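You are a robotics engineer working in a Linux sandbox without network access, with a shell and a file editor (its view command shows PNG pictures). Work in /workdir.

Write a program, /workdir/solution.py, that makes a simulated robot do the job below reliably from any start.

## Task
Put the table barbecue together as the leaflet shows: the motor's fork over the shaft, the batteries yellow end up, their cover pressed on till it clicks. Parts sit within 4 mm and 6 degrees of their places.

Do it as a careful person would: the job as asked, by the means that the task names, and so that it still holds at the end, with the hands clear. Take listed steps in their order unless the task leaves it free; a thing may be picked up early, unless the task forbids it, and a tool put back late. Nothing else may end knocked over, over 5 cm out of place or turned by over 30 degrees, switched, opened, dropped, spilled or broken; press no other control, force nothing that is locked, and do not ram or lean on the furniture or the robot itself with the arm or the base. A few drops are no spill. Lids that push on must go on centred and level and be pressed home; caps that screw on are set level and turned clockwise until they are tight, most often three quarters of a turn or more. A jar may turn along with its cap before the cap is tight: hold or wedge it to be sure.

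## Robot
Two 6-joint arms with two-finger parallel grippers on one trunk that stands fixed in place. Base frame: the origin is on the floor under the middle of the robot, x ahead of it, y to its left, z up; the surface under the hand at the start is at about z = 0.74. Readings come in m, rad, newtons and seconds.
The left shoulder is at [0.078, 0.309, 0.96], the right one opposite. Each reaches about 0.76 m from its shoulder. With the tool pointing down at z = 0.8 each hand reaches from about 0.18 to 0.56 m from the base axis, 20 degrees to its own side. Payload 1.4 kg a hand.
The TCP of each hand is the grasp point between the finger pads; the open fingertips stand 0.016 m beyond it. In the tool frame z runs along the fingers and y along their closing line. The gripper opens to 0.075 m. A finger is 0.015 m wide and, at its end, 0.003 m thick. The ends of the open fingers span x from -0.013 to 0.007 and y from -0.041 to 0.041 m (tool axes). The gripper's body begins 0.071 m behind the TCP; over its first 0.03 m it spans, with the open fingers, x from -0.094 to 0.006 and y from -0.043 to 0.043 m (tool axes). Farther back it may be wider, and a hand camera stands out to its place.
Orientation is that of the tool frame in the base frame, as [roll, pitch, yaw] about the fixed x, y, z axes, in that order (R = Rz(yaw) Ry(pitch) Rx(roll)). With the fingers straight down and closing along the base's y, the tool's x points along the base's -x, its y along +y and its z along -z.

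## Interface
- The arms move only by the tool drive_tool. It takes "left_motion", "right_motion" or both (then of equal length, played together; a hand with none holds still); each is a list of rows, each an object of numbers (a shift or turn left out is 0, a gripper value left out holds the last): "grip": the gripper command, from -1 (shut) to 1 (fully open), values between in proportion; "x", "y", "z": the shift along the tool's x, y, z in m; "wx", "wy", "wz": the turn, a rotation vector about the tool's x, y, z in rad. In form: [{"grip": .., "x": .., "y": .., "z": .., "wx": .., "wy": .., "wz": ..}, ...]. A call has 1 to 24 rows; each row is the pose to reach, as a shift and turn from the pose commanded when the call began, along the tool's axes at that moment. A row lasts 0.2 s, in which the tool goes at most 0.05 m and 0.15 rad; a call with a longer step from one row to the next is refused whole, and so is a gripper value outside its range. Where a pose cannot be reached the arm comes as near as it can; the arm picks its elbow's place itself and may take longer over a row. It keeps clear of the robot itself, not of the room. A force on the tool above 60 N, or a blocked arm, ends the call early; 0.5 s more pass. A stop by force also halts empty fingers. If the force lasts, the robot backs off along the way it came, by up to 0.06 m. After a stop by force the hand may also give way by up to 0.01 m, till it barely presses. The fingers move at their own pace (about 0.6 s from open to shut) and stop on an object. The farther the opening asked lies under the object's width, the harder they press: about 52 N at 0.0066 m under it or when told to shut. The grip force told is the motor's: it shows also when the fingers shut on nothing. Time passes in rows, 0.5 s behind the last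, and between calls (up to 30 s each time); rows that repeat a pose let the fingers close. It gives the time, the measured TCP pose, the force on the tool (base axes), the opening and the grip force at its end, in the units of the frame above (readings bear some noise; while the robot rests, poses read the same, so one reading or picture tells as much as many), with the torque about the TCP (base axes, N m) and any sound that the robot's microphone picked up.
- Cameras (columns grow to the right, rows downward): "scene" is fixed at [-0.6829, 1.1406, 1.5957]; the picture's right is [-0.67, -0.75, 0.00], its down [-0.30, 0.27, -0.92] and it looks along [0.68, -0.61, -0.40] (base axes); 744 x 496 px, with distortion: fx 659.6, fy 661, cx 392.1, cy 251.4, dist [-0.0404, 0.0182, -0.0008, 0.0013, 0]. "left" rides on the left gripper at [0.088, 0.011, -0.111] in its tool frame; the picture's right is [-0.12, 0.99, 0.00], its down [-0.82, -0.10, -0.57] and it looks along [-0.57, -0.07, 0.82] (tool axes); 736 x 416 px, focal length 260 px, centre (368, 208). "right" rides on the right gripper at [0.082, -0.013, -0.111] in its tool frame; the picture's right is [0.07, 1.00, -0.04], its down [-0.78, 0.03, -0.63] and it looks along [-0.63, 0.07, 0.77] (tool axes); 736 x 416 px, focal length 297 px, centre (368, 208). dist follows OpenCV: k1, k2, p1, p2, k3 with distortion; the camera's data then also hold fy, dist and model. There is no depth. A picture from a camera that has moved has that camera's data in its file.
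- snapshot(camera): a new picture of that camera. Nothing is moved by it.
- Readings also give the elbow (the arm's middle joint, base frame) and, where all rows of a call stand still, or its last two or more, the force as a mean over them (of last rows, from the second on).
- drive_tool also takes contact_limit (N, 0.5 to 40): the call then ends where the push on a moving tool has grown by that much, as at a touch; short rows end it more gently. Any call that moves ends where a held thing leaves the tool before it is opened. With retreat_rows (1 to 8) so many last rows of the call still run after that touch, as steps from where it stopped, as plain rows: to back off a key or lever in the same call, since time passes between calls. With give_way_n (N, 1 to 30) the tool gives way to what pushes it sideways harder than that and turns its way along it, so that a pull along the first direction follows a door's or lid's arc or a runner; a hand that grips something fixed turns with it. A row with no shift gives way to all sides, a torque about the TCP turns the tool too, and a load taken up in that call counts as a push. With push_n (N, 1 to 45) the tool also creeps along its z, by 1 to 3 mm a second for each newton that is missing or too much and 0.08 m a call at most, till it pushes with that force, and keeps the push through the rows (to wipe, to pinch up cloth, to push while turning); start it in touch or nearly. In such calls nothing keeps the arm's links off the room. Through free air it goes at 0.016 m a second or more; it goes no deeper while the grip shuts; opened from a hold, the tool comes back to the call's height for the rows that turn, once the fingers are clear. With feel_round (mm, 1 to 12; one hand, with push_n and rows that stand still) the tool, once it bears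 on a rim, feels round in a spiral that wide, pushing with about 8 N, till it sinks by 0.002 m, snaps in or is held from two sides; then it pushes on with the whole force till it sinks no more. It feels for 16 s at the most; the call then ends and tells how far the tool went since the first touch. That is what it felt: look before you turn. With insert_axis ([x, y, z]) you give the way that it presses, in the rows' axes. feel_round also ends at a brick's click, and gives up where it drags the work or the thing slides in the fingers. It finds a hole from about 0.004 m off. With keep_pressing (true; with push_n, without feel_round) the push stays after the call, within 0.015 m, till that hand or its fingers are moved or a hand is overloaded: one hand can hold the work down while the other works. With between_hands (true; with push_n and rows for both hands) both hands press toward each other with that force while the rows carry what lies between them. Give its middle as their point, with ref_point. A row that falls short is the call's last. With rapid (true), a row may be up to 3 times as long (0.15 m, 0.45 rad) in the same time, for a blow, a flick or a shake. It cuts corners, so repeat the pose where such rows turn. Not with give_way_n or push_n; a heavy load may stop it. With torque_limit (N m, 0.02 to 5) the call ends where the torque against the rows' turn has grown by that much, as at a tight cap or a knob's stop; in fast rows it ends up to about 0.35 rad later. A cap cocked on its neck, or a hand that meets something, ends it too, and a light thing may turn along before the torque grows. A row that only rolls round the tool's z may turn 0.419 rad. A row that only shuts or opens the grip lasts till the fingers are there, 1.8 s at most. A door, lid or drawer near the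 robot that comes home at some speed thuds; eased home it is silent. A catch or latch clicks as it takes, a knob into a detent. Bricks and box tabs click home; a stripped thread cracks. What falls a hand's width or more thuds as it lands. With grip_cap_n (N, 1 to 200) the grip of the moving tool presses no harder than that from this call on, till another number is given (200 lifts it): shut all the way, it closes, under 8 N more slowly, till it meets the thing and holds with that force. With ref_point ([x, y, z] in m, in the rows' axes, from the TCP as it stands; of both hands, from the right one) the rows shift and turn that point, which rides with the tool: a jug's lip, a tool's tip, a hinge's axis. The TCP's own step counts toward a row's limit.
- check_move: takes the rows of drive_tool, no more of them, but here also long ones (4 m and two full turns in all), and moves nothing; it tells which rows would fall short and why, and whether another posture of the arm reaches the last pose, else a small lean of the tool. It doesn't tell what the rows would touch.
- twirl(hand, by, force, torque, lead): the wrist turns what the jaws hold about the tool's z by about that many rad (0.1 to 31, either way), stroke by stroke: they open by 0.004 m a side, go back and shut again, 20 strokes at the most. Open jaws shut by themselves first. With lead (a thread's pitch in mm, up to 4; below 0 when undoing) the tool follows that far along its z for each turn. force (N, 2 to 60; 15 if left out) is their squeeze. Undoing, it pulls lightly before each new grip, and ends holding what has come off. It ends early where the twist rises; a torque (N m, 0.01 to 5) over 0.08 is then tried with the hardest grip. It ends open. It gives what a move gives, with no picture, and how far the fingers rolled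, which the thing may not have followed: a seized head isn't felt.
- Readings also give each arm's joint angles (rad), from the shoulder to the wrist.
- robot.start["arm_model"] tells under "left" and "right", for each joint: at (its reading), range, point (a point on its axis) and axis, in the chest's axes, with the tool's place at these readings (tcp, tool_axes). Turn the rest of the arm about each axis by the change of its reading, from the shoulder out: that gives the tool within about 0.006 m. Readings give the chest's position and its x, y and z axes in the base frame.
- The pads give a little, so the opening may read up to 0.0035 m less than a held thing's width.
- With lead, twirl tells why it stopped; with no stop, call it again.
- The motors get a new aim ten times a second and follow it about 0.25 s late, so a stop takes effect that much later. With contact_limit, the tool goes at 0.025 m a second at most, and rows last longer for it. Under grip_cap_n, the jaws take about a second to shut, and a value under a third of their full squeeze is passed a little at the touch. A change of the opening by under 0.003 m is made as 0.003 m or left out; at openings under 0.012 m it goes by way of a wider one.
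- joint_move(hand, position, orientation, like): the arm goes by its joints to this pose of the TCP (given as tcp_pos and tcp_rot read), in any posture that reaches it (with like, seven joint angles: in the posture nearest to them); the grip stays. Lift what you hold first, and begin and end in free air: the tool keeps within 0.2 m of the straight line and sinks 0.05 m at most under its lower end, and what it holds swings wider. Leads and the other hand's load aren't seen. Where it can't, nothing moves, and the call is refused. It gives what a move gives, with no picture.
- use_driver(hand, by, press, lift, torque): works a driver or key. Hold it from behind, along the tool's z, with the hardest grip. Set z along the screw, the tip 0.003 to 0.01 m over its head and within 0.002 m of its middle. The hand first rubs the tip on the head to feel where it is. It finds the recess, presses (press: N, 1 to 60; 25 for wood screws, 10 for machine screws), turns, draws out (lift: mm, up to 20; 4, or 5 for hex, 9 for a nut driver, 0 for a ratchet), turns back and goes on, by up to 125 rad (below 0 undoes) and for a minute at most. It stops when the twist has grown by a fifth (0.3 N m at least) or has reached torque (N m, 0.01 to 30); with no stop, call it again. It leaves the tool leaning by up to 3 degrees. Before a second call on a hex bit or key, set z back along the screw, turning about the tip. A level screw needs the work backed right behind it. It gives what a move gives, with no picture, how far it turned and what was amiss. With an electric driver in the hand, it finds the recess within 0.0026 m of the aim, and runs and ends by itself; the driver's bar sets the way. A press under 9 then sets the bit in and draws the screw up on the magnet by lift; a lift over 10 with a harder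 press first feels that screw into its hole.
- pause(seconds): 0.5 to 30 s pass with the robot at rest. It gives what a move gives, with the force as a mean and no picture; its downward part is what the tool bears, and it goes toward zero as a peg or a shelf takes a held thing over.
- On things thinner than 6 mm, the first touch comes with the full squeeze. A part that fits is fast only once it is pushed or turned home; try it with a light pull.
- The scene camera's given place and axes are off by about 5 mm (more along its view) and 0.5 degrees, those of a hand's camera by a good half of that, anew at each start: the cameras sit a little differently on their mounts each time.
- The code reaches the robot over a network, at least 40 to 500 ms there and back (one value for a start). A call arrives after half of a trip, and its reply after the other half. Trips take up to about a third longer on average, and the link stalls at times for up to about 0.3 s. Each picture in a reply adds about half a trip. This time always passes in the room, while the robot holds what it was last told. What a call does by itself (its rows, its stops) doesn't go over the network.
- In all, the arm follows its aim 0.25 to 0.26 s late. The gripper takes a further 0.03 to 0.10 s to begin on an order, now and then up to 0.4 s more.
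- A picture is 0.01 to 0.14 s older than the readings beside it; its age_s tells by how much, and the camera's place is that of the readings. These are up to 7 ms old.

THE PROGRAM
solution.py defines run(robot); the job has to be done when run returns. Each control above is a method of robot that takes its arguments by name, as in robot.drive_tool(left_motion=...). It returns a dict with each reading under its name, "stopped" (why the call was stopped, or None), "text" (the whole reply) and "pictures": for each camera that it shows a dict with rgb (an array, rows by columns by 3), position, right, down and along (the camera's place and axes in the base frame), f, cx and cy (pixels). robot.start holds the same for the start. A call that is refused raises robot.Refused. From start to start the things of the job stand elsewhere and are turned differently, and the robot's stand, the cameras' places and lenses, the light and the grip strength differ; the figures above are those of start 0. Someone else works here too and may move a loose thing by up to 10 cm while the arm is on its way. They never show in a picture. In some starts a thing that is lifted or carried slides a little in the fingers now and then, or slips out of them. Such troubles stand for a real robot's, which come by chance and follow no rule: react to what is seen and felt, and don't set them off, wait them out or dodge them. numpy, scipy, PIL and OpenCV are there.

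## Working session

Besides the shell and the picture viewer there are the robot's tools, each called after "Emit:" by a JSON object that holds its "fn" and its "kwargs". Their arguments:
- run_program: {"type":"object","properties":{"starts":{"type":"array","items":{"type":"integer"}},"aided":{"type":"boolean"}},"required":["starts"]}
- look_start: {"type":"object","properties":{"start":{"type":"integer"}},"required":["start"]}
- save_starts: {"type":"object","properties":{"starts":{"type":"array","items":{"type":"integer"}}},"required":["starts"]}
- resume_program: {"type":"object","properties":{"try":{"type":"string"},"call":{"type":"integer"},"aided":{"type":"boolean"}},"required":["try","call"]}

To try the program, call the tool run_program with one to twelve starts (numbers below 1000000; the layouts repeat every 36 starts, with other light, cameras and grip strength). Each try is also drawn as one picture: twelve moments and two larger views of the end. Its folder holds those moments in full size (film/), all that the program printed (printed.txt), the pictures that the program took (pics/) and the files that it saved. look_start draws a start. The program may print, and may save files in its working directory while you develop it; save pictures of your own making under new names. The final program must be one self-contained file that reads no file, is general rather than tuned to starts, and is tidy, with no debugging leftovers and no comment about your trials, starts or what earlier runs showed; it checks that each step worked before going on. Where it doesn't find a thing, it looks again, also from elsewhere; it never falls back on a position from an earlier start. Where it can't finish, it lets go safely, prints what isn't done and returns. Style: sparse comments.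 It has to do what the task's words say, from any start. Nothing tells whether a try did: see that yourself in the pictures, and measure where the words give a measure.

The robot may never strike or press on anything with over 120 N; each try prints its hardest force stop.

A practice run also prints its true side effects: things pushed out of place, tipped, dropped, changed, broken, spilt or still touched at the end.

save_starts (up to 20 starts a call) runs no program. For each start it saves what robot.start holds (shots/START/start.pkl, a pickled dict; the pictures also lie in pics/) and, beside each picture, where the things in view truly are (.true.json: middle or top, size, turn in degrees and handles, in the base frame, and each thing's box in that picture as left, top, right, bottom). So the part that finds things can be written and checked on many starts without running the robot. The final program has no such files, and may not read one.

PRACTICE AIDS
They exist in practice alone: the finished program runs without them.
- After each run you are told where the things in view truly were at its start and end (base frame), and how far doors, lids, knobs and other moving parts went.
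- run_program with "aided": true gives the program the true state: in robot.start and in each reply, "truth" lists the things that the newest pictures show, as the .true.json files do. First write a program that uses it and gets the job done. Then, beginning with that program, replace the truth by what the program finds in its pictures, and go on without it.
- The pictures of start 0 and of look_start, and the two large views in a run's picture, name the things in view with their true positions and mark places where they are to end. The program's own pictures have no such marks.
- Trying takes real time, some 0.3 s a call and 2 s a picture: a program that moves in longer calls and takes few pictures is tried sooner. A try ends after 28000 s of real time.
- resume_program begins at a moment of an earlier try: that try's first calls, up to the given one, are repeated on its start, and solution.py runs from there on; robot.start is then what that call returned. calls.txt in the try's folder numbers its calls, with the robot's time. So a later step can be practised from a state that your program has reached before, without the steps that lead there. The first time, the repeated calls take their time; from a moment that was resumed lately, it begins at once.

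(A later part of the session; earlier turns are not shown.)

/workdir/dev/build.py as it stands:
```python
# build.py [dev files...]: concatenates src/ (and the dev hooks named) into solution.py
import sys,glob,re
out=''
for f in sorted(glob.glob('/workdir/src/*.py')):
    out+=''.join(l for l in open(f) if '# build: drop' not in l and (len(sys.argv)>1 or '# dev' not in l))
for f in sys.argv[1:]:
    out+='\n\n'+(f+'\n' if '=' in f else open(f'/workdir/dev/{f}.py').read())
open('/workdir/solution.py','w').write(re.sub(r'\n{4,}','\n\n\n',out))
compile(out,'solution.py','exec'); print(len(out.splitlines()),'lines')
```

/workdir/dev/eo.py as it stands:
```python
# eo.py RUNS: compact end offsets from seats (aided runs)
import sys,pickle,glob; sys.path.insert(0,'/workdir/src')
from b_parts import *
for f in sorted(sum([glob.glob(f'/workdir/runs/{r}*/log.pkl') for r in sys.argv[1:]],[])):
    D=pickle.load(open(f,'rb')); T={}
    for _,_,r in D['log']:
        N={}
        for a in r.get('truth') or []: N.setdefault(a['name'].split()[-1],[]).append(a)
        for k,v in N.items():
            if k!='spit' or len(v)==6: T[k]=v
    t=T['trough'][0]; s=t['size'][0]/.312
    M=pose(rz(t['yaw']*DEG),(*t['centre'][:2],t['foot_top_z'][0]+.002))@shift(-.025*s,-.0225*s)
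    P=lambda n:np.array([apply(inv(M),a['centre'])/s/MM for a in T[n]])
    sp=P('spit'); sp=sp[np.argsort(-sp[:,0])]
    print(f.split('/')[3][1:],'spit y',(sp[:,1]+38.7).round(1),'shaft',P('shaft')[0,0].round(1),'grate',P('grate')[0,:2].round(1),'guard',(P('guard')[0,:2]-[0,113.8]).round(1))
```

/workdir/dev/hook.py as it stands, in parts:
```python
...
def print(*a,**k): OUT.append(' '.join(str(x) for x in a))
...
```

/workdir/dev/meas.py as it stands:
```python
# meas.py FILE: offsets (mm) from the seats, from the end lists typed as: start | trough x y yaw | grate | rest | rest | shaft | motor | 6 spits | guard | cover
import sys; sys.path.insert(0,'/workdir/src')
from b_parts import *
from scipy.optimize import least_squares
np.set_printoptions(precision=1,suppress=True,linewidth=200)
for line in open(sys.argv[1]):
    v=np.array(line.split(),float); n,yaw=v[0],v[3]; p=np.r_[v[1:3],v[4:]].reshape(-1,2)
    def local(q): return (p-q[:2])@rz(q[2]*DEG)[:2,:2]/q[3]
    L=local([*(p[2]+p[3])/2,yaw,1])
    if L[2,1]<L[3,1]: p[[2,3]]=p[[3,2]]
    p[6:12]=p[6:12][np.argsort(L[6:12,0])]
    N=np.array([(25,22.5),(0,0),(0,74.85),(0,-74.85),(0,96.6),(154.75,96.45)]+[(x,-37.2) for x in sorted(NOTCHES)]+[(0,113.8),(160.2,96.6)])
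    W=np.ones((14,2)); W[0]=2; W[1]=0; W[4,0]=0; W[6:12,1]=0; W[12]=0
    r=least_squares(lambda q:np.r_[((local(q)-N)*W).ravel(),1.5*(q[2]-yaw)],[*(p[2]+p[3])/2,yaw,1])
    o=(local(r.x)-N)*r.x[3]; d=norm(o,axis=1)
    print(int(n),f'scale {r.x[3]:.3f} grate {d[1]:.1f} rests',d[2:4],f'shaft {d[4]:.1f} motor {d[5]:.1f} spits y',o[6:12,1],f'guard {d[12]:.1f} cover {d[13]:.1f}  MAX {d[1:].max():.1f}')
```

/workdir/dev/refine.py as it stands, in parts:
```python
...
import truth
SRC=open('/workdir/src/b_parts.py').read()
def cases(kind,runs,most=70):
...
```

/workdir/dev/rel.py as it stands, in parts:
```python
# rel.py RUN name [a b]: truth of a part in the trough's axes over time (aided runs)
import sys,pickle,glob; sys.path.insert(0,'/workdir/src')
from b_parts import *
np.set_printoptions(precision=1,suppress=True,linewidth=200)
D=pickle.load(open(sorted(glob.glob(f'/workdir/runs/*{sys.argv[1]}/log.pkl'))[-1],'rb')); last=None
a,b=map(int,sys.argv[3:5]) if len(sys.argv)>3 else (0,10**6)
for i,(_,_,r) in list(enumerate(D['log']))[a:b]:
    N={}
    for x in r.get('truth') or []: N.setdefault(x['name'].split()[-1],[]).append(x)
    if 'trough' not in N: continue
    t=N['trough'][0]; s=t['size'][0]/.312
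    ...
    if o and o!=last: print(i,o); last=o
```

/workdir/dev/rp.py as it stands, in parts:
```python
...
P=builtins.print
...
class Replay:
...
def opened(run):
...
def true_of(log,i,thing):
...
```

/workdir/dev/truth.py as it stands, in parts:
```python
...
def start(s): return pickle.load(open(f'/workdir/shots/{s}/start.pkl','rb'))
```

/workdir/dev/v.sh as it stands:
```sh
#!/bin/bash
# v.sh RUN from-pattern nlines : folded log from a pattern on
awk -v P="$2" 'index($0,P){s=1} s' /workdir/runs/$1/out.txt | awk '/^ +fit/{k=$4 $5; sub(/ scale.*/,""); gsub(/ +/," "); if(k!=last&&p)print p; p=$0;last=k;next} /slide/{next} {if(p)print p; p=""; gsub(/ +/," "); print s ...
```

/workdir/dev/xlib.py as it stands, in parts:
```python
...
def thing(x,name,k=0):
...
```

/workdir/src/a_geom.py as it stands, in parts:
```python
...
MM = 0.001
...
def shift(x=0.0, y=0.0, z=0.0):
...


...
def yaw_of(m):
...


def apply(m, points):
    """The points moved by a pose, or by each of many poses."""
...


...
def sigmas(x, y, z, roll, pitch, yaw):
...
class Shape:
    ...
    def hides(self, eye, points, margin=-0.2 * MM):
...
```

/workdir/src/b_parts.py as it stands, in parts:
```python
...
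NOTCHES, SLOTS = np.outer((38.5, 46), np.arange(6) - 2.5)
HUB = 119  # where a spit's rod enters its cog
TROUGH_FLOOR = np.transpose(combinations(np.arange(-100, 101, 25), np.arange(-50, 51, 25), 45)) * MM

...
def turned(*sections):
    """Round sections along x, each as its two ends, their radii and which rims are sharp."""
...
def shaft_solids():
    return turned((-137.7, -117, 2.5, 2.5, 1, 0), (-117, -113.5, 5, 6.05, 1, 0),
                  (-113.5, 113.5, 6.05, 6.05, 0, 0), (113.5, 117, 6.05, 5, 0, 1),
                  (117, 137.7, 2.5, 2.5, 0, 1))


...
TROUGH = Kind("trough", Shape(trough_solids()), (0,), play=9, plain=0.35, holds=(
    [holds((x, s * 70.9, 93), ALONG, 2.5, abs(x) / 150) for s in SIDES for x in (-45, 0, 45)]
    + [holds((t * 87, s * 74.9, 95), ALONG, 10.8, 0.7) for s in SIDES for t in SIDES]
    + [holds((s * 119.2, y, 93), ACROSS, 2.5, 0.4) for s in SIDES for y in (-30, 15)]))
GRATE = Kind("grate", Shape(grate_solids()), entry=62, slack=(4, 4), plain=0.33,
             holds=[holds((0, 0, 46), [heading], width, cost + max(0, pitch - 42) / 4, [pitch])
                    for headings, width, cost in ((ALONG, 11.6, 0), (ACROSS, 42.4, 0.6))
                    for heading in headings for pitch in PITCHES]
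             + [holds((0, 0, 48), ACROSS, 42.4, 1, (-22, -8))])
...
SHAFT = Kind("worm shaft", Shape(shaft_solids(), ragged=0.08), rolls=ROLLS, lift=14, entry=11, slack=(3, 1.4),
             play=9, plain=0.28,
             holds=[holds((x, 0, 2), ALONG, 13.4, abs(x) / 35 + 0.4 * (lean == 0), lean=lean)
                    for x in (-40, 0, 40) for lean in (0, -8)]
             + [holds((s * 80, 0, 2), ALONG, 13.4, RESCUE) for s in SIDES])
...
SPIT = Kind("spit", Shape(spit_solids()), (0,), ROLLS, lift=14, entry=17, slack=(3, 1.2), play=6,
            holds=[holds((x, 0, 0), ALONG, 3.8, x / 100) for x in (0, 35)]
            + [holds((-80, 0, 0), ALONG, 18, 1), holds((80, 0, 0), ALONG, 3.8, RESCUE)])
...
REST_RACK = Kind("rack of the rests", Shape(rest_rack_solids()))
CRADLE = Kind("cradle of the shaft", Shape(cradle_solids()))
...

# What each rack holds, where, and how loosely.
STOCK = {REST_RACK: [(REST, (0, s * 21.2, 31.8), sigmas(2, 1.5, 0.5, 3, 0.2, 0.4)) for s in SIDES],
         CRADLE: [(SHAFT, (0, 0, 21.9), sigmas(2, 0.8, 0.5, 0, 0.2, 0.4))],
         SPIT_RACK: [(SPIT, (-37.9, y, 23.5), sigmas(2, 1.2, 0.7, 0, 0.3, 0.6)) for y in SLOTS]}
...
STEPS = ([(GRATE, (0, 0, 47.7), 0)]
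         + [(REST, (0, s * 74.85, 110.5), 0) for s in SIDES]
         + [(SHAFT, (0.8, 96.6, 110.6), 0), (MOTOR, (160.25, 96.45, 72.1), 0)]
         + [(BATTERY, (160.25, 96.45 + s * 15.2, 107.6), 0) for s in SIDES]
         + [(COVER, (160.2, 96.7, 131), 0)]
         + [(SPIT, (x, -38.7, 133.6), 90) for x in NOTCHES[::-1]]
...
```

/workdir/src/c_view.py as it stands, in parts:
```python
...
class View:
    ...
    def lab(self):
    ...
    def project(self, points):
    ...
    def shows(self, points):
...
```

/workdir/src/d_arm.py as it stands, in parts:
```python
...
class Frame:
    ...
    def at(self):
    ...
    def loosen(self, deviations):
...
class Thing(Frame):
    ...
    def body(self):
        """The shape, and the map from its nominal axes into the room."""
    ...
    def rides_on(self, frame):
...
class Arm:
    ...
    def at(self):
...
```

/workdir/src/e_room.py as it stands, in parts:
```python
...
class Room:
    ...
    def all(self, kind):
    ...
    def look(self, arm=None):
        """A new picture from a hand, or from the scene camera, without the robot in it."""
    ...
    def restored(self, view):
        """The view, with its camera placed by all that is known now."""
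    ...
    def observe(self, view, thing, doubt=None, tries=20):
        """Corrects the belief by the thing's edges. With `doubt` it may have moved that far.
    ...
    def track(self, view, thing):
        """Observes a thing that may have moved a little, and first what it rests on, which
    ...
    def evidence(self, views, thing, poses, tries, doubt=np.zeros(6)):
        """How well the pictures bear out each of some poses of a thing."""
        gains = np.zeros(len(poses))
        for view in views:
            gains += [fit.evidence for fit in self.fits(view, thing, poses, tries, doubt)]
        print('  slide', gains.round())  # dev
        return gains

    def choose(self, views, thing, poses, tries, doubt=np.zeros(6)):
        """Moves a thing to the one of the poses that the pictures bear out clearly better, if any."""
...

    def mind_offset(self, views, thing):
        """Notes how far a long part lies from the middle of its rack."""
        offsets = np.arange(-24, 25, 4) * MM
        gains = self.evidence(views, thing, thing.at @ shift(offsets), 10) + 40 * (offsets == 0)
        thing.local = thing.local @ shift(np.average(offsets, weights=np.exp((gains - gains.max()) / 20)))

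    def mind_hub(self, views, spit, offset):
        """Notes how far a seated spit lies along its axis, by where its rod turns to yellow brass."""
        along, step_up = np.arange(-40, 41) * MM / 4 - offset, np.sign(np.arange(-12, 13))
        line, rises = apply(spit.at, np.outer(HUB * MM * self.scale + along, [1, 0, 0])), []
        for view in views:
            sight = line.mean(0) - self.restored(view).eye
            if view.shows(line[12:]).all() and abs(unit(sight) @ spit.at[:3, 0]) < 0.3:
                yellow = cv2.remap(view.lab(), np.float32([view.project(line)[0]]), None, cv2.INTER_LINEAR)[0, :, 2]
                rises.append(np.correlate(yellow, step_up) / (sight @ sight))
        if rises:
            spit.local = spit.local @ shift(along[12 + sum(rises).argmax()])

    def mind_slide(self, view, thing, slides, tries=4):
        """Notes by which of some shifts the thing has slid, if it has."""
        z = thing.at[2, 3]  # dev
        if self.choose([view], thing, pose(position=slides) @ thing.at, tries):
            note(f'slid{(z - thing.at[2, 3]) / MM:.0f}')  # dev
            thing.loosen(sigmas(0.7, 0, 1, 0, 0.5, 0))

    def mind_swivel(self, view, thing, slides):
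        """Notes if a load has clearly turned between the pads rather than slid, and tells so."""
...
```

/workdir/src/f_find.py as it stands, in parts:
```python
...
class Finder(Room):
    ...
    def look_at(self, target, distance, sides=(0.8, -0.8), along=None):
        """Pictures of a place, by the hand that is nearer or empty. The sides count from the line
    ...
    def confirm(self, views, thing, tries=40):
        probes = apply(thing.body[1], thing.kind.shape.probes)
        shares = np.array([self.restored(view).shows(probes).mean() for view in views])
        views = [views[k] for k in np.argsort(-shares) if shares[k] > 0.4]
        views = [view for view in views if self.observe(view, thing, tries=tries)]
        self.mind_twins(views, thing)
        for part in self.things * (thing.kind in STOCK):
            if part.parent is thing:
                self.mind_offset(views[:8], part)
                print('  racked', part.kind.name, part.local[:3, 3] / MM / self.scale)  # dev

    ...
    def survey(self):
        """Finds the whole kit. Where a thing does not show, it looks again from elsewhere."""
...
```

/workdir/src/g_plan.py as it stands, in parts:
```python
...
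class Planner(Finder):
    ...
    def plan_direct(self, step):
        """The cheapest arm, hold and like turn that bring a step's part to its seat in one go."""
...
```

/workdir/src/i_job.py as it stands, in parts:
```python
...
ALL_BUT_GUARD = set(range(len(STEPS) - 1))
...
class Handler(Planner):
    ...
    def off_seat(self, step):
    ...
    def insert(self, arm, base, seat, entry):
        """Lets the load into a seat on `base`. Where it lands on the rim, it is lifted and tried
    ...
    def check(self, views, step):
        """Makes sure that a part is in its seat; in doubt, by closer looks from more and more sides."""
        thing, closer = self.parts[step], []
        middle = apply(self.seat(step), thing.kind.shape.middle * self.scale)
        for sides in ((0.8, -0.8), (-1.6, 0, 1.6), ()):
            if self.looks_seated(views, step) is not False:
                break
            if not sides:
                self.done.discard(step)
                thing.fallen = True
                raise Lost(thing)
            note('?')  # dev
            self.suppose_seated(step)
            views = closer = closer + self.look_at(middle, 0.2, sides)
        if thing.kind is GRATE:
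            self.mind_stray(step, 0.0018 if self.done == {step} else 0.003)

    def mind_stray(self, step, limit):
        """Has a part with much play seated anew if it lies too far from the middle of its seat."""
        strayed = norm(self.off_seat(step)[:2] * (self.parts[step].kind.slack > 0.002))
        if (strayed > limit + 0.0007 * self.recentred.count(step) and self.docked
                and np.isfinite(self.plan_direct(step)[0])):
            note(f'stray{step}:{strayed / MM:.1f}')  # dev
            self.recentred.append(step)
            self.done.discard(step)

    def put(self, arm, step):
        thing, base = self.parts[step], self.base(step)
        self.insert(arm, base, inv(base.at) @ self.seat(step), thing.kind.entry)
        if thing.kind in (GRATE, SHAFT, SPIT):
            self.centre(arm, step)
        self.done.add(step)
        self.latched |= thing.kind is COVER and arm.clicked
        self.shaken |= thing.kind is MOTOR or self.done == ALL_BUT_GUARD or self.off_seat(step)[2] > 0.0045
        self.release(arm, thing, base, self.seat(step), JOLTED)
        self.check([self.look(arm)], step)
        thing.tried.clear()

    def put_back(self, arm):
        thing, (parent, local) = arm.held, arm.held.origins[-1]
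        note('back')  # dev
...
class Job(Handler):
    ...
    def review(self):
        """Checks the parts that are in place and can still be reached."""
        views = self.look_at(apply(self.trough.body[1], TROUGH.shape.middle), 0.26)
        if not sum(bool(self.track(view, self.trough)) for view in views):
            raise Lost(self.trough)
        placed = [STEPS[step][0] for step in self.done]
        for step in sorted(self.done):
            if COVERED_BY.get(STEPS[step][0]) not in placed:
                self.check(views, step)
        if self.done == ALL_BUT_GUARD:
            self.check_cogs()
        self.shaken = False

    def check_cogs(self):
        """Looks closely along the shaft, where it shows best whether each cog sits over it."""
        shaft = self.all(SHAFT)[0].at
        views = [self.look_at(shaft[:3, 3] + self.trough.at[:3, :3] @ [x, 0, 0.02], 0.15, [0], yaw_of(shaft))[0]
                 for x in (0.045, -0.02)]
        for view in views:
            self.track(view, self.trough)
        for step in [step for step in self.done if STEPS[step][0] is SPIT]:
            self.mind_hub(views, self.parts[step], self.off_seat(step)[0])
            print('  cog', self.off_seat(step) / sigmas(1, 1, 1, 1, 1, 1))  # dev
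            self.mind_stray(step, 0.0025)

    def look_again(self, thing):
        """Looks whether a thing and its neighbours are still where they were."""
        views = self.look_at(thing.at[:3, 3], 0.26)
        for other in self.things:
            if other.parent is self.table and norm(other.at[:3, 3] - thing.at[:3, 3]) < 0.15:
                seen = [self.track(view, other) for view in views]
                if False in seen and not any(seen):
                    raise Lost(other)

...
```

```bash
cd /workdir; cp -r src /tmp/src_v3; python - <<'E'
import sys; sys.path.insert(0,'dev'); from ed import sub
sub('src/b_parts.py','''# What each rack holds,''','''# Where a rod's steel meets brass: the place, the way to the brass, the radii before and behind it,
# and how slanting a look still shows it.
BRASS = {SHAFT: [(-WORM, 1, (2.5, 5.5), 1.1), (WORM, -1, (5.5, 2.5), 1.1)], SPIT: [(HUB, 1, (2.2, 4.3), 0.3)]}

# What each rack holds,''',
"HUB = 119  # where a spit's rod enters its cog","HUB = 119  # where a spit's rod enters its cog\nWORM = 117  # where the shaft's worm ends",
'''    return turned((-137.7, -117, 2.5, 2.5, 1, 0), (-117, -113.5, 5, 6.05, 1, 0),
                  (-113.5, 113.5, 6.05, 6.05, 0, 0), (113.5, 117, 6.05, 5, 0, 1),
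                  (117, 137.7, 2.5, 2.5, 0, 1))''','''    return turned((-137.7, -WORM, 2.5, 2.5, 1, 0), (-WORM, -113.5, 5, 6.05, 1, 0),
                  (-113.5, 113.5, 6.05, 6.05, 0, 0), (113.5, WORM, 6.05, 5, 0, 1),
                  (WORM, 137.7, 2.5, 2.5, 0, 1))''')
sub('src/e_room.py',('    def mind_offset(','    def mind_slide('),'''    def mind_offset(self, views, thing):
        """Notes if a long part lies far from the middle of its rack."""
        if self.choose(views, thing, thing.at @ shift(np.r_[-24:-7:4, 8:25:4] * MM), 10):
            thing.loosen(sigmas(2, 0, 0, 0, 0, 0))

    def hidden(self, view, point, thing):
        """Whether other things stand between the camera and a point of a thing."""
        bodies = [t.body for t in self.things if t is not thing]
        return any(shape.hides(apply(inv(at), view.eye), apply(inv(at), [point]))[0] for shape, at in bodies)

    def mind_brass(self, views, thing, reach, offset=0):
        """Notes how far a rod lies off lengthwise, by where its steel turns to yellow brass."""
        along, step_up = np.arange(-reach - 0.003, reach + 0.003, MM / 4) - offset, np.sign(np.arange(-12, 13))
        rises = []
        for view, (place, way, radii, limit) in product(views, BRASS[thing.kind]):
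            sight = [place * MM, 0, 0] - apply(inv(thing.body[1]), self.restored(view).eye)
            slant = sight[0] / norm(sight[1:])
            line = apply(thing.body[1], np.outer((place + slant * radii[int(slant < 0)]) * MM + along, [1, 0, 0]))
            if abs(slant) < limit and view.shows(line[12:-12]).all() and not self.hidden(view, line.mean(0), thing):
                yellow = cv2.remap(view.lab(), np.float32([view.project(line)[0]]), None, cv2.INTER_LINEAR)[0, :, 2]
                rises.append(way * np.correlate(yellow, step_up) / (sight @ sight))
        print('  brass', thing.kind.name, len(rises), rises and (along[12 + sum(rises).argmax()] + offset) / MM)  # dev
        if rises:
            thing.local = thing.local @ shift(along[12 + sum(rises).argmax()] * self.scale)

''')
sub('src/f_find.py','''        for part in self.things * (thing.kind in STOCK):
            if part.parent is thing:
                self.mind_offset(views[:8], part)
''','''        for part in [t for t in self.things if t.rides_on(thing) and thing.kind is not TROUGH]:
            if part.kind is SHAFT:
                self.mind_brass(views, part, 0.024)
            elif thing.kind in STOCK and part is not thing:
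                self.mind_offset(views[:8], part)
''')
sub('src/i_job.py','''        if thing.kind is GRATE:
            self.mind_stray(step, 0.0018 if self.done == {step} else 0.003)
''','''        if thing.kind is GRATE and self.docked:
            self.mind_stray(step, 0.0018 if self.done == {step} else 0.003)

    def check_rods(self, kind, spots, reach):
        """Looks closely at spots along the shaft, where it shows best if a rod lies off lengthwise."""
        shaft = self.all(SHAFT)[0].at
        views = [self.look_at(shaft[:3, 3] + self.trough.at[:3, :3] @ [x, 0, 0.02], 0.15, [0], yaw_of(shaft))[0]
                 for x in spots]
        views = [view for view in views if self.track(view, self.trough)]
        for step in [step for step in self.done if STEPS[step][0] is kind]:
            self.mind_brass(views, self.parts[step], reach, self.off_seat(step)[0])
            print('  cog', self.off_seat(step) / sigmas(1, 1, 1, 1, 1, 1))  # dev
            self.mind_stray(step, 0.0025)
''','''        if (strayed > limit + 0.0007 * self.recentred.count(step) and self.docked
                and np.isfinite(self.plan_direct(step)[0])):''','''        if strayed > limit + 0.0007 * self.recentred.count(step) and np.isfinite(self.plan_direct(step)[0]):''',
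'''        self.check([self.look(arm)], step)
        thing.tried.clear()
''','''        self.check([self.look(arm)], step)
        thing.tried.clear()
        if thing.kind is SHAFT:
            self.check_rods(SHAFT, (0.11, -0.11), 0.014)
''','''        if self.done == ALL_BUT_GUARD:
            self.check_cogs()
        self.shaken = False
''','''        self.shaken = False
        if self.done == ALL_BUT_GUARD:
            self.check_rods(SPIT, (0.045, -0.02), 0.007)
''',('    def check_cogs(','    def look_again('),'')
E
python dev/build.py hook r0; sed -n '/def confirm/,/def find_trough/p' src/f_find.py; grep -n "def rides_on" -A4 src/*.py; grep -n "def loosen" -A6 src/*.py; grep -n "def hides" -A12 src/a_geom.py; cat dev/cg.py
```

```text
2816 lines
    def confirm(self, views, thing, tries=40):
        probes = apply(thing.body[1], thing.kind.shape.probes)
        shares = np.array([self.restored(view).shows(probes).mean() for view in views])
        views = [views[k] for k in np.argsort(-shares) if shares[k] > 0.4]
        views = [view for view in views if self.observe(view, thing, tries=tries)]
        self.mind_twins(views, thing)
        for part in [t for t in self.things if t.rides_on(thing) and thing.kind is not TROUGH]:
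            if part.kind is SHAFT:
                self.mind_brass(views, part, 0.024)
            elif thing.kind in STOCK and part is not thing:
                self.mind_offset(views[:8], part)
                print('  racked', part.kind.name, part.local[:3, 3] / MM / self.scale)  # dev

    def find_trough(self, views):
src/d_arm.py:81:    def rides_on(self, frame):
src/d_arm.py-82-        return (frame in (self, self.parent)
src/d_arm.py-83-                or isinstance(self.parent, Thing) and self.parent.rides_on(frame))
src/d_arm.py-84-
src/d_arm.py-85-
src/d_arm.py:67:    def loosen(self, deviations):
src/d_arm.py-68-        self.belief.fade(self.span, 1, deviations)
src/d_arm.py-69-
src/d_arm.py-70-
src/d_arm.py-71-class Thing(Frame):
src/d_arm.py-72-    def __init__(self, kind, parent, local, deviations):
src/d_arm.py-73-        super().__init__(parent.belief, parent, local, deviations)
234:    def hides(self, eye, points, margin=-0.2 * MM):
235-        if len(points) * len(self.faces) > 300000:
236-            return np.concatenate([self.hides(eye, some, margin) for some in np.array_split(points, 2)])
237-        start = self.heights(eye[None]) - np.float32(margin)
238-        rate = self.heights(points) - np.float32(margin) - start
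239-        rate[np.abs(rate) < 1e-9] = 1e-9
240-        at = -start / rate
241-        enter = np.maximum.reduceat(np.where(rate < 0, at, 0), self.first)
242-        leave = np.minimum.reduceat(np.where(rate > 0, at, 1), self.first)
243-        return (np.maximum(enter, 0) < np.minimum(leave, 1)).any(0)
244-
245-    def outline(self, eye):
246-        """Edge points as seen from the eye; those of round solids lie on the silhouette."""
# cg.py RUNS: cog checks against the truth
import sys,pickle,glob,re; sys.path.insert(0,'/workdir/src')
from b_parts import *
np.set_printoptions(precision=1,suppress=True,linewidth=200)
def true_spits(log,i):
    for _,_,r in log[i::-1]:
        N={}
        for x in r.get('truth') or []: N.setdefault(x['name'].split()[-1],[]).append(x)
        if 'trough' in N and len(N.get('spit',[]))==6: break
    t=N['trough'][0]; s=t['size'][0]/.312
    M=pose(rz(t['yaw']*DEG),(*t['centre'][:2],t['foot_top_z'][0]+.002))@shift(-.025*s,-.0225*s)
    p=np.array([apply(inv(M),x['centre'])/s/MM for x in N['spit']]); return p[np.argsort(-p[:,0]),1]+37.2
if __name__=='__main__':
  A=[]
  for d in sorted(sum([glob.glob(f'/workdir/runs/{r}*') for r in sys.argv[1:]],[])):
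    log=pickle.load(open(d+'/log.pkl','rb'))['log']; e=[]
    for l in open(d+'/out.txt'):
        m=re.search(r' pic (\d+) ',l)
        if m: pic=int(m[1])
        if l.startswith('  cog'):
            e.append(float(l.split('[')[1].split()[0]))
            if len(e)==6: t=true_spits(log,pic); print(d[-3:],pic,t,np.array(e)); A.append([t,e]); e=[]
    print(d[-3:],'end',true_spits(log,len(log)-1))
  A=np.array(A); print(np.polyfit(A[:,0].ravel(),A[:,1].ravel(),1).round(2).tolist(),(A[:,1]-A[:,0]).std())
```

```bash
cd /workdir; grep -h -B4 '^  cog' runs/04[0-6]*/out.txt | grep 'trough' | awk '{printf "%s ", $6}' | cut -c1-500; echo; python - <<'E'
import sys; sys.path.insert(0,'dev'); from ed import sub
sub('src/e_room.py',('    def mind_brass(','    def mind_slide('),'''    def brass_rises(self, view, thing, along):
        """For each rim of a rod's brass that shows: how the yellow rises at some shifts from it."""
        step_up, placement = np.sign(np.arange(-12, 13)), thing.body[1]
        for place, way, radii, limit in BRASS[thing.kind]:
            sight = [place * MM, 0, 0] - apply(inv(placement), self.restored(view).eye)
            slant = sight[0] / norm(sight[1:])
            line = apply(placement, np.outer((place + slant * radii[int(slant < 0)]) * MM + along, [1, 0, 0]))
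            if abs(slant) < limit and view.shows(line[12:-12]).all() and not self.hidden(view, line.mean(0), thing):
                yellow = cv2.remap(view.lab(), np.float32([view.project(line)[0]]), None, cv2.INTER_LINEAR)[0, :, 2]
                yield way * np.correlate(yellow, step_up) / (sight @ sight)

    def mind_brass(self, views, thing, reach, offset=0):
        """Notes how far a rod lies off lengthwise, by where its steel turns to yellow brass."""
        along, rises = np.arange(-reach - 0.003, reach + 0.003, MM / 4) - offset, []
        for view in views:
            if self.observe(view, thing if thing.parent is self.table else thing.parent):
                rises += self.brass_rises(view, thing, along)
        print('  brass', thing.kind.name, len(rises), rises and (along[12 + sum(rises).argmax()] + offset) / MM)  # dev
        if rises:
            thing.local = thing.local @ shift(along[12 + sum(rises).argmax()] * self.scale)

''')
sub('src/i_job.py','''        views = [view for view in views if self.track(view, self.trough)]
''','''        for view in views:
            self.track(view, self.trough)
''')
E
python dev/build.py hook r0
cat > dev/sv.py <<'E'
import sys; sys.path.insert(0,'/workdir/dev')
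from rp import *
for run in sys.argv[1:]:
    log,st=opened(run); R=Replay(log,0,10**6); R.start=dict(log[0][2]); R.start['pictures']={c:{**p,'rgb':cv2.imdecode(p['rgb'],1)} for c,p in R.start['pictures'].items()}
    OUT.clear(); S.KIT=(TROUGH,REST_RACK,CRADLE)
    try: job=Job(R); job.survey()
    except Done as e: P('done',e)
    P(run,[l for l in OUT if 'brass' in l],job.all(SHAFT)[0].local[:3,3]/MM if job.all(SHAFT) else None)
E
(timeout 560 python dev/sv.py 046_start319 039_start186 039_start189 037_start178 042_start217 039_start195 & timeout 560 python dev/sv.py 042_start303 042_start306 042_start218 042_start219 042_start220 039_start190; wait)
```

```text
0.53/2516 0.53/2492 0.51/2512 0.51/2524 0.50/2477 0.51/2479 0.69/1563 0.69/1563 0.68/1552 0.68/1552 0.53/2854 0.52/2861 0.48/2797 0.49/2825 0.67/1809 0.67/1809 0.66/1880 0.66/1883 0.53/2445 0.53/2462 0.54/2420 0.54/2409 0.54/2242 0.53/2277 0.54/2254 0.54/2255 0.55/2181 0.56/2186 0.49/3069 0.49/3089 0.51/2748 0.49/2746 

2823 lines
```

```bash
cd /workdir; pgrep -af python | head; grep -n "def brass_rises\|def mind_brass\|def check_rods\|def check_cogs\|def mind_hub" src/*.py; cat dev/sv.py | head -3; time timeout 400 python -u dev/sv.py 046_start319 2>&1 | tail -8
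```

```text
src/e_room.py:192:    def brass_rises(self, view, thing, along):
src/e_room.py:203:    def mind_brass(self, views, thing, reach, offset=0):
src/i_job.py:248:    def check_rods(self, kind, spots, reach):
import sys; sys.path.insert(0,'/workdir/dev')
from rp import *
for run in sys.argv[1:]:
046_start319 ['  brass worm shaft 4 2.42861286636753e-14'] [ 0.    0.   21.23]
real	0m41.550s
user	1m18.070s
sys	0m0.443s
```

```bash
cd /workdir; export OMP_NUM_THREADS=1 OPENBLAS_NUM_THREADS=1; (timeout 400 python -u dev/sv.py 039_start186 039_start189 037_start178 042_start217 > /tmp/a.txt 2>&1 & timeout 400 python -u dev/sv.py 042_start303 042_start306 042_start218 042_start219 > /tmp/b.txt 2>&1; wait); cut -c1-160 /tmp/a.txt /tmp/b.txt
```

```text
039_start186 ['  brass worm shaft 6 13.750000000000036'] [14.1   0.   22.44]
039_start189 ['  brass worm shaft 5 -0.49999999999997613'] [-0.48  0.   21.23]
037_start178 ['  brass worm shaft 7 0.5000000000000248'] [ 0.5   0.   21.95]
042_start217 ['  brass worm shaft 6 1.000000000000025'] [ 0.96  0.   21.08]
042_start303 ['  brass worm shaft 6 2.42861286636753e-14'] [ 0.    0.   22.49]
042_start306 ['  brass worm shaft 8 -0.24999999999997594'] [-0.25  0.   21.55]
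042_start218 ['  brass worm shaft 5 -0.24999999999997594'] [-0.25  0.   21.96]
done 35 joint_move
042_start219 [] None
```

```bash
cd /workdir; export OMP_NUM_THREADS=1 OPENBLAS_NUM_THREADS=1; sed -i 's/; S.KIT=(TROUGH,REST_RACK,CRADLE)//' dev/sv.py; cat >> dev/sv.py <<'E'
    t=job.all(SHAFT)[0]; P('  believed',t.at[:3,3]/MM,'true',next(x for x in (true_of(log,i,t) for i in range(40)) if x)['centre'],'cradle',t.parent.at[:3,3]/MM)
E
(timeout 500 python -u dev/sv.py 039_start186 > /tmp/a.txt 2>&1 & timeout 500 python -u dev/sv.py 042_start219 > /tmp/b.txt 2>&1; wait); cut -c1-160 /tmp/a.txt /tmp/b.txt
cat > dev/r9.py <<'E'
_act=Job.act; Job.act=lambda s:(len(s.done)<UNTIL or s.shaken) and _act(s)
E
python dev/build.py hook 'UNTIL=5' r9 r0
```

```text
039_start186 ['  brass worm shaft 6 -13.749999999999988'] [-14.09   0.    22.44]
  believed [ 452.63 -367.25  755.29] true [0.469, -0.362, 0.753] cradle [ 466.72 -366.73  732.85]
042_start219 ['  brass worm shaft 5 0.750000000000025'] [ 0.75  0.   21.97]
  believed [ 488.08 -378.43  760.31] true [0.49, -0.377, 0.756] cradle [ 488.83 -378.54  738.34]
2829 lines
```

Emit:
{"fn": "run_program", "kwargs": {"starts": [222,319,223,224], "aided": true}}

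```text
start 222: the program ran to its end; ended at 565 s after 328 calls; force stops 0; side effects: none; picture: runs/047_start222/film.png
truly, at the start (base frame, m): barbecue trough middle [0.611, 0.019, 0.814], turned -94.0 degrees; charcoal grate middle [0.376, 0.017, 0.759], turned -78.0 degrees; notched spit rest middle [0.442, -0.272, 0.768], turned -12.0 degrees; notched spit rest middle [0.451, -0.23, 0.768], turned -12.0 degrees; brass worm shaft middle [0.469, -0.362, 0.753], turned -177.0 degrees; red spit motor middle [0.651, -0.267, 0.764], turned 51.0 degrees; blue battery middle [0.497, -0.519, 0.755], turned 80.0 degrees; blue battery middle [0.612, -0.511, 0.755], turned 69.0 degrees; cogged spit middle [0.511, 0.504, 0.755], turned -96.0 degrees; cogged spit middle [0.506, 0.458, 0.755], turned -96.0 degrees; cogged spit middle [0.501, 0.41, 0.755], turned -96.0 degrees; cogged spit middle [0.496, 0.363, 0.755], turned -96.0 degrees; cogged spit middle [0.491, 0.316, 0.755], turned -96.0 degrees; cogged spit middle [0.486, 0.269, 0.755], turned -96.0 degrees; red cog guard middle [0.495, -0.455, 0.744], turned 11.0 degrees; battery cover middle [0.753, -0.301, 0.746], turned -140.0 degrees
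truly, at the end (base frame, m): barbecue trough middle [0.435, -0.004, 0.814], turned -161.0 degrees; charcoal grate middle [0.452, 0.026, 0.808], turned -161.0 degrees; notched spit rest middle [0.478, -0.046, 0.849], turned 19.0 degrees; notched spit rest middle [0.427, 0.098, 0.849], turned 19.0 degrees; brass worm shaft middle [0.488, -0.066, 0.844], turned -161.0 degrees; red spit motor middle [0.335, -0.117, 0.838], turned -161.0 degrees; blue battery middle [0.497, -0.519, 0.755], turned 80.0 degrees; blue battery middle [0.612, -0.511, 0.755], turned 69.0 degrees; cogged spit middle [0.511, 0.504, 0.755], turned -96.0 degrees; cogged spit middle [0.506, 0.458, 0.755], turned -96.0 degrees; cogged spit middle [0.501, 0.41, 0.755], turned -96.0 degrees; cogged spit middle [0.496, 0.363, 0.755], turned -96.0 degrees; cogged spit middle [0.491, 0.316, 0.755], turned -96.0 degrees; cogged spit middle [0.486, 0.269, 0.755], turned -96.0 degrees; red cog guard middle [0.495, -0.455, 0.744], turned 11.0 degrees; battery cover middle [0.753, -0.301, 0.746], turned -140.0 degrees
grate:l28@40 drag:l10/10>-167 stray0:2.6 grate:l15@20 rest:r37@20 rest:r38@30 shaft:r80@10 motor:r39@40 [motor was not gripped well #246] aside motor:r6@40 motor:r13@0 x x swivel15 x x Not done: battery, battery, battery cover, spit, spit, spit, spit, spit, spit, cog guard, the cover's click. 884s

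start 319: the program ran to its end; ended at 507 s after 285 calls; force stops 0; side effects: none; picture: runs/047_start319/film.png
truly, at the start (base frame, m): barbecue trough middle [0.612, -0.161, 0.826], turned 11.0 degrees; charcoal grate middle [0.348, -0.11, 0.774], turned -95.0 degrees; notched spit rest middle [0.356, -0.403, 0.783], turned -4.0 degrees; notched spit rest middle [0.359, -0.363, 0.783], turned -4.0 degrees; brass worm shaft middle [0.377, -0.469, 0.769], turned 178.0 degrees; red spit motor middle [0.326, -0.276, 0.779], turned -67.0 degrees; blue battery middle [0.72, -0.52, 0.771], turned -86.0 degrees; blue battery middle [0.394, -0.659, 0.771], turned 37.0 degrees; cogged spit middle [0.433, 0.338, 0.77], turned -90.0 degrees; cogged spit middle [0.433, 0.294, 0.77], turned -90.0 degrees; cogged spit middle [0.433, 0.248, 0.77], turned -90.0 degrees; cogged spit middle [0.433, 0.204, 0.77], turned -90.0 degrees; cogged spit middle [0.433, 0.16, 0.77], turned -90.0 degrees; cogged spit middle [0.434, 0.115, 0.77], turned -90.0 degrees; red cog guard middle [0.379, -0.535, 0.759], turned 6.0 degrees; battery cover middle [0.63, -0.442, 0.761], turned 136.0 degrees
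truly, at the end (base frame, m): barbecue trough middle [0.429, -0.11, 0.826], turned -102.0 degrees; charcoal grate middle [0.413, -0.082, 0.821], turned 78.0 degrees; notched spit rest middle [0.484, -0.097, 0.859], turned 78.0 degrees; notched spit rest middle [0.343, -0.068, 0.859], turned 78.0 degrees; brass worm shaft middle [0.504, -0.101, 0.855], turned -102.0 degrees; red spit motor middle [0.472, -0.247, 0.849], turned -102.0 degrees; blue battery middle [0.72, -0.52, 0.771], turned -86.0 degrees; blue battery middle [0.394, -0.659, 0.771], turned 37.0 degrees; cogged spit middle [0.433, 0.338, 0.77], turned -90.0 degrees; cogged spit middle [0.433, 0.294, 0.77], turned -90.0 degrees; cogged spit middle [0.433, 0.248, 0.77], turned -90.0 degrees; cogged spit middle [0.433, 0.204, 0.77], turned -90.0 degrees; cogged spit middle [0.433, 0.16, 0.77], turned -90.0 degrees; cogged spit middle [0.434, 0.115, 0.77], turned -90.0 degrees; red cog guard middle [0.379, -0.535, 0.759], turned 6.0 degrees; battery cover middle [0.63, -0.442, 0.761], turned 136.0 degrees
grate:r5@30 c c c drag:r14/14>-106 stray0:4.3 grate:r14@10 rest:r37@20 rest:r35@0 shaft:r82@30 ? motor:r2@0 Not done: battery, battery, battery cover, spit, spit, spit, spit, spit, spit, cog guard, the cover's click. 846s

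start 223: the program ran to its end; ended at 462 s after 279 calls; force stops 0; side effects: none; picture: runs/047_start223/film.png
truly, at the start (base frame, m): barbecue trough middle [0.553, -0.153, 0.82], turned -102.0 degrees; charcoal grate middle [0.359, -0.072, 0.765], turned -94.0 degrees; notched spit rest middle [0.385, -0.42, 0.774], turned 7.0 degrees; notched spit rest middle [0.38, -0.377, 0.774], turned 7.0 degrees; brass worm shaft middle [0.384, -0.484, 0.759], turned -176.0 degrees; red spit motor middle [0.306, -0.281, 0.77], turned 116.0 degrees; blue battery middle [0.726, -0.472, 0.761], turned -57.0 degrees; blue battery middle [0.747, -0.416, 0.761], turned 53.0 degrees; cogged spit middle [0.458, 0.345, 0.76], turned -88.0 degrees; cogged spit middle [0.46, 0.298, 0.76], turned -88.0 degrees; cogged spit middle [0.462, 0.251, 0.76], turned -88.0 degrees; cogged spit middle [0.464, 0.203, 0.76], turned -88.0 degrees; cogged spit middle [0.466, 0.156, 0.76], turned -88.0 degrees; cogged spit middle [0.468, 0.108, 0.76], turned -88.0 degrees; red cog guard middle [0.42, -0.639, 0.749], turned -158.0 degrees; battery cover middle [0.592, -0.39, 0.751], turned -73.0 degrees
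truly, at the end (base frame, m): barbecue trough middle [0.412, -0.061, 0.82], turned -174.0 degrees; charcoal grate middle [0.436, -0.035, 0.814], turned -174.0 degrees; notched spit rest middle [0.426, 0.041, 0.855], turned 6.0 degrees; notched spit rest middle [0.444, -0.112, 0.855], turned 6.0 degrees; brass worm shaft middle [0.445, -0.133, 0.85], turned -174.0 degrees; red spit motor middle [0.288, -0.149, 0.844], turned -174.0 degrees; blue battery middle [0.726, -0.472, 0.761], turned -57.0 degrees; blue battery middle [0.747, -0.416, 0.761], turned 53.0 degrees; cogged spit middle [0.458, 0.345, 0.76], turned -88.0 degrees; cogged spit middle [0.46, 0.298, 0.76], turned -88.0 degrees; cogged spit middle [0.462, 0.251, 0.76], turned -88.0 degrees; cogged spit middle [0.464, 0.203, 0.76], turned -88.0 degrees; cogged spit middle [0.466, 0.156, 0.76], turned -88.0 degrees; cogged spit middle [0.468, 0.108, 0.76], turned -88.0 degrees; red cog guard middle [0.42, -0.639, 0.749], turned -158.0 degrees; battery cover middle [0.592, -0.39, 0.751], turned -73.0 degrees
grate:r17@40 c c c drag:r12/12>-174 stray0:2.8 grate:r15@20 rest:r36@10 rest:r38@30 shaft:r79@0 motor:r13@0 Not done: battery, battery, battery cover, spit, spit, spit, spit, spit, spit, cog guard, the cover's click. 828s

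start 224: the program ran to its end; ended at 519 s after 293 calls; force stops 0; side effects: none; picture: runs/047_start224/film.png
truly, at the start (base frame, m): barbecue trough middle [0.564, -0.013, 0.83], turned -87.0 degrees; charcoal grate middle [0.368, -0.006, 0.777], turned -85.0 degrees; notched spit rest middle [0.384, -0.308, 0.785], turned -3.0 degrees; notched spit rest middle [0.387, -0.269, 0.785], turned -3.0 degrees; brass worm shaft middle [0.453, -0.374, 0.771], turned 177.0 degrees; red spit motor middle [0.384, -0.201, 0.782], turned 92.0 degrees; blue battery middle [0.711, -0.274, 0.773], turned -58.0 degrees; blue battery middle [0.687, -0.219, 0.773], turned -79.0 degrees; cogged spit middle [0.363, 0.407, 0.773], turned -87.0 degrees; cogged spit middle [0.366, 0.362, 0.773], turned -87.0 degrees; cogged spit middle [0.368, 0.317, 0.773], turned -87.0 degrees; cogged spit middle [0.371, 0.271, 0.773], turned -87.0 degrees; cogged spit middle [0.374, 0.226, 0.773], turned -87.0 degrees; cogged spit middle [0.376, 0.181, 0.773], turned -87.0 degrees; red cog guard middle [0.498, -0.546, 0.762], turned -7.0 degrees; battery cover middle [0.542, -0.462, 0.764], turned -111.0 degrees
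truly, at the end (base frame, m): barbecue trough middle [0.414, 0.013, 0.83], turned -173.0 degrees; charcoal grate middle [0.435, 0.038, 0.824], turned -173.0 degrees; notched spit rest middle [0.426, 0.11, 0.863], turned 7.0 degrees; notched spit rest middle [0.444, -0.035, 0.863], turned 7.0 degrees; brass worm shaft middle [0.448, -0.056, 0.858], turned -172.0 degrees; red spit motor middle [0.298, -0.074, 0.852], turned -172.0 degrees; blue battery middle [0.711, -0.274, 0.773], turned -58.0 degrees; blue battery middle [0.687, -0.219, 0.773], turned -79.0 degrees; cogged spit middle [0.363, 0.407, 0.773], turned -87.0 degrees; cogged spit middle [0.366, 0.362, 0.773], turned -87.0 degrees; cogged spit middle [0.368, 0.317, 0.773], turned -87.0 degrees; cogged spit middle [0.371, 0.271, 0.773], turned -87.0 degrees; cogged spit middle [0.374, 0.226, 0.773], turned -87.0 degrees; cogged spit middle [0.376, 0.181, 0.773], turned -87.0 degrees; red cog guard middle [0.498, -0.546, 0.762], turned -7.0 degrees; battery cover middle [0.542, -0.462, 0.764], turned -111.0 degrees
grate:l28@40 c c drag:r12/12>-177 stray0:2.0 grate:l15@20 rest:r37@20 slid1 ? rest:r39@40 ? shaft:r80@10 c motor:r13@0 Not done: battery, battery, battery cover, spit, spit, spit, spit, spit, spit, cog guard, the cover's click. 849s
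```

```bash
cd /workdir; for s in 222 319 223 224; do echo "== $s"; grep '^  brass' runs/047_start$s/out.txt | cut -c1-32 | tr '\n' '|'; python dev/rel.py 047_start$s shaft | tail -2 | tr '\n' '|'; echo; done; python dev/rel.py 047_start222 motor | tail -1; W=130 X='down\|STATE' dev/v.sh 047_start222 'NOTE motor:r39' 12; grep -n 'swivel' -B6 -A3 runs/047_start222/out.txt | grep -v ' fit ' | cut -c1-140 | head; python dev/rel.py 047_start222 motor | awk 'NR%3==0' | tail -14 | tr '\n' '|'
```

```text
== 222
  brass worm shaft 5 -13.4999999|  brass worm shaft 0 []|300 [ -3.4  96.6 110.9] 0 t9|303 [ -4.4  96.9 110.9] 0 t9|
== 319
  brass worm shaft 4 2.428612866|  brass worm shaft 2 -1.74999999|229 [ -0.3  96.6 111.9] 0 t15|231 [ -0.3  96.6 111.9] 0 t9|
== 223
  brass worm shaft 5 2.428612866|  brass worm shaft 1 -0.74999999|232 [  0.3  95.7 111.1] 0 t14|234 [  0.3  95.7 111.1] 0 t9|
== 224
  brass worm shaft 2 0.250000000|  brass worm shaft 1 -1.99999999|245 [ -0.9  96.8 111.5] 1 t15|248 [ -0.9  96.8 110.5] 1 t9|
318 [153.9  95.4 105. ] 0 t0
NOTE motor:r39@40 236
 fit 1576 pic 238 motor 0.77/690 d [-0.2 0.3 -0. -0.2 -0. -0. ]
 twins motor [427.42 361.45]
 fit 1580 pic 241 motor 0.71/788 d [ 0.4 -0.3 -0.1 -0.1 -0. -0.1]
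 twins motor [429.17 365.41]
 width 0.0458 miss [-0.28 -0.02 -0.62 -0.28 -0.19 -0.28]
NOTE [the motor was not gripped well #246] 246
 cost 3.0 0.0
NOTE aside 246
NOTE motor:r6@40 246
 fit 1584 pic 247 motor 0.88/702 d [ 0.3 0.2 -0.1 0.2 0.1 -0.1]
 twins motor [533.64 440.67]
2039:NOTE swivel15 300
2042-  over [-0. -0.] [-6.54  2.92 14.42  0.82  1.39  0.45] miss [ 5.77 -0.07 -4.69 -0.3  -1.81  0.34] [-2.5 -2.7  2.8]
--
2258-  slide [495. 503. 500. 491. 493.]
2261-  end motor [True, True] [-0.4 -0.8  0.1  0.2 -0.  -0.1]
2262-Not done: battery, battery, battery cover, spit, spit, spit, spit, spit, spit, cog guard, the cover's click.
2263:grate:l28@40 drag:l10/10>-167 stray0:2.6 grate:l15@20 rest:r37@20 rest:r38@30 shaft:r80@10 motor:r39@40 [motor was not gripped well #24
282 [144.  102.9 164.8] 0 t1|287 [164.8  99.9 122.6] 0 t13|291 [163.8 100.3 122.6] 0 t12|301 [147.1  99.8 119.7] 1 t0|304 [145.8  96.1 121.7] 0 t1|308 [149.2  97.  125.6] 0 t1|312 [152.   96.  116.8] 0 t0|315 [152.9  95.7 106. ] 0 t1|
```

```bash
cd /workdir; python dev/rel.py 047_start222 shaft | tail -8 | tr '\n' '|'; echo; A=""; for s in 222 319 223 224; do p=$(grep -B2 '^  brass' runs/047_start$s/out.txt | tail -3 | grep ' fit ' | awk '{printf "p%s ", $4}'); echo $s $p; A="$A @047_start$s $p"; done; python dev/sf.py 047_start222 2 0 $A; grep -n "0.8" dev/meas.py dev/eo.py | head -5; cat start0/pics/000_scene.json | head -c 600
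```

```text
224 [ -1.3  96.9 110.9] 0 t14|226 [ -0.3  96.6 110.9] 0 t9|287 [ -1.3  96.9 110.9] 0 t9|291 [  0.9  97.2 124.6] 0 t10|292 [ -0.   97.5 121.7] 0 t10|293 [ -2.2  97.2 110.9] 0 t9|300 [ -3.4  96.6 110.9] 0 t9|303 [ -4.4  96.9 110.9] 0 t9|
222 p233 p235
319 p242 p247
223 p241 p243
224 p255 p257
{"position": [-0.6829, 1.1406, 1.5957], "right": [-0.6656, -0.7463, 0.0], "down": [-0.2987, 0.2664, -0.9164], "along": [0.6839, -0.61, -0.4002], "f": 659.6, "cx": 392.1, "cy": 251.4, "fy": 661.0, "dist": [-0.0404, 0.0182, -0.0008, 0.0013, 0], "model": "radial", "age_s": 0.029}
```

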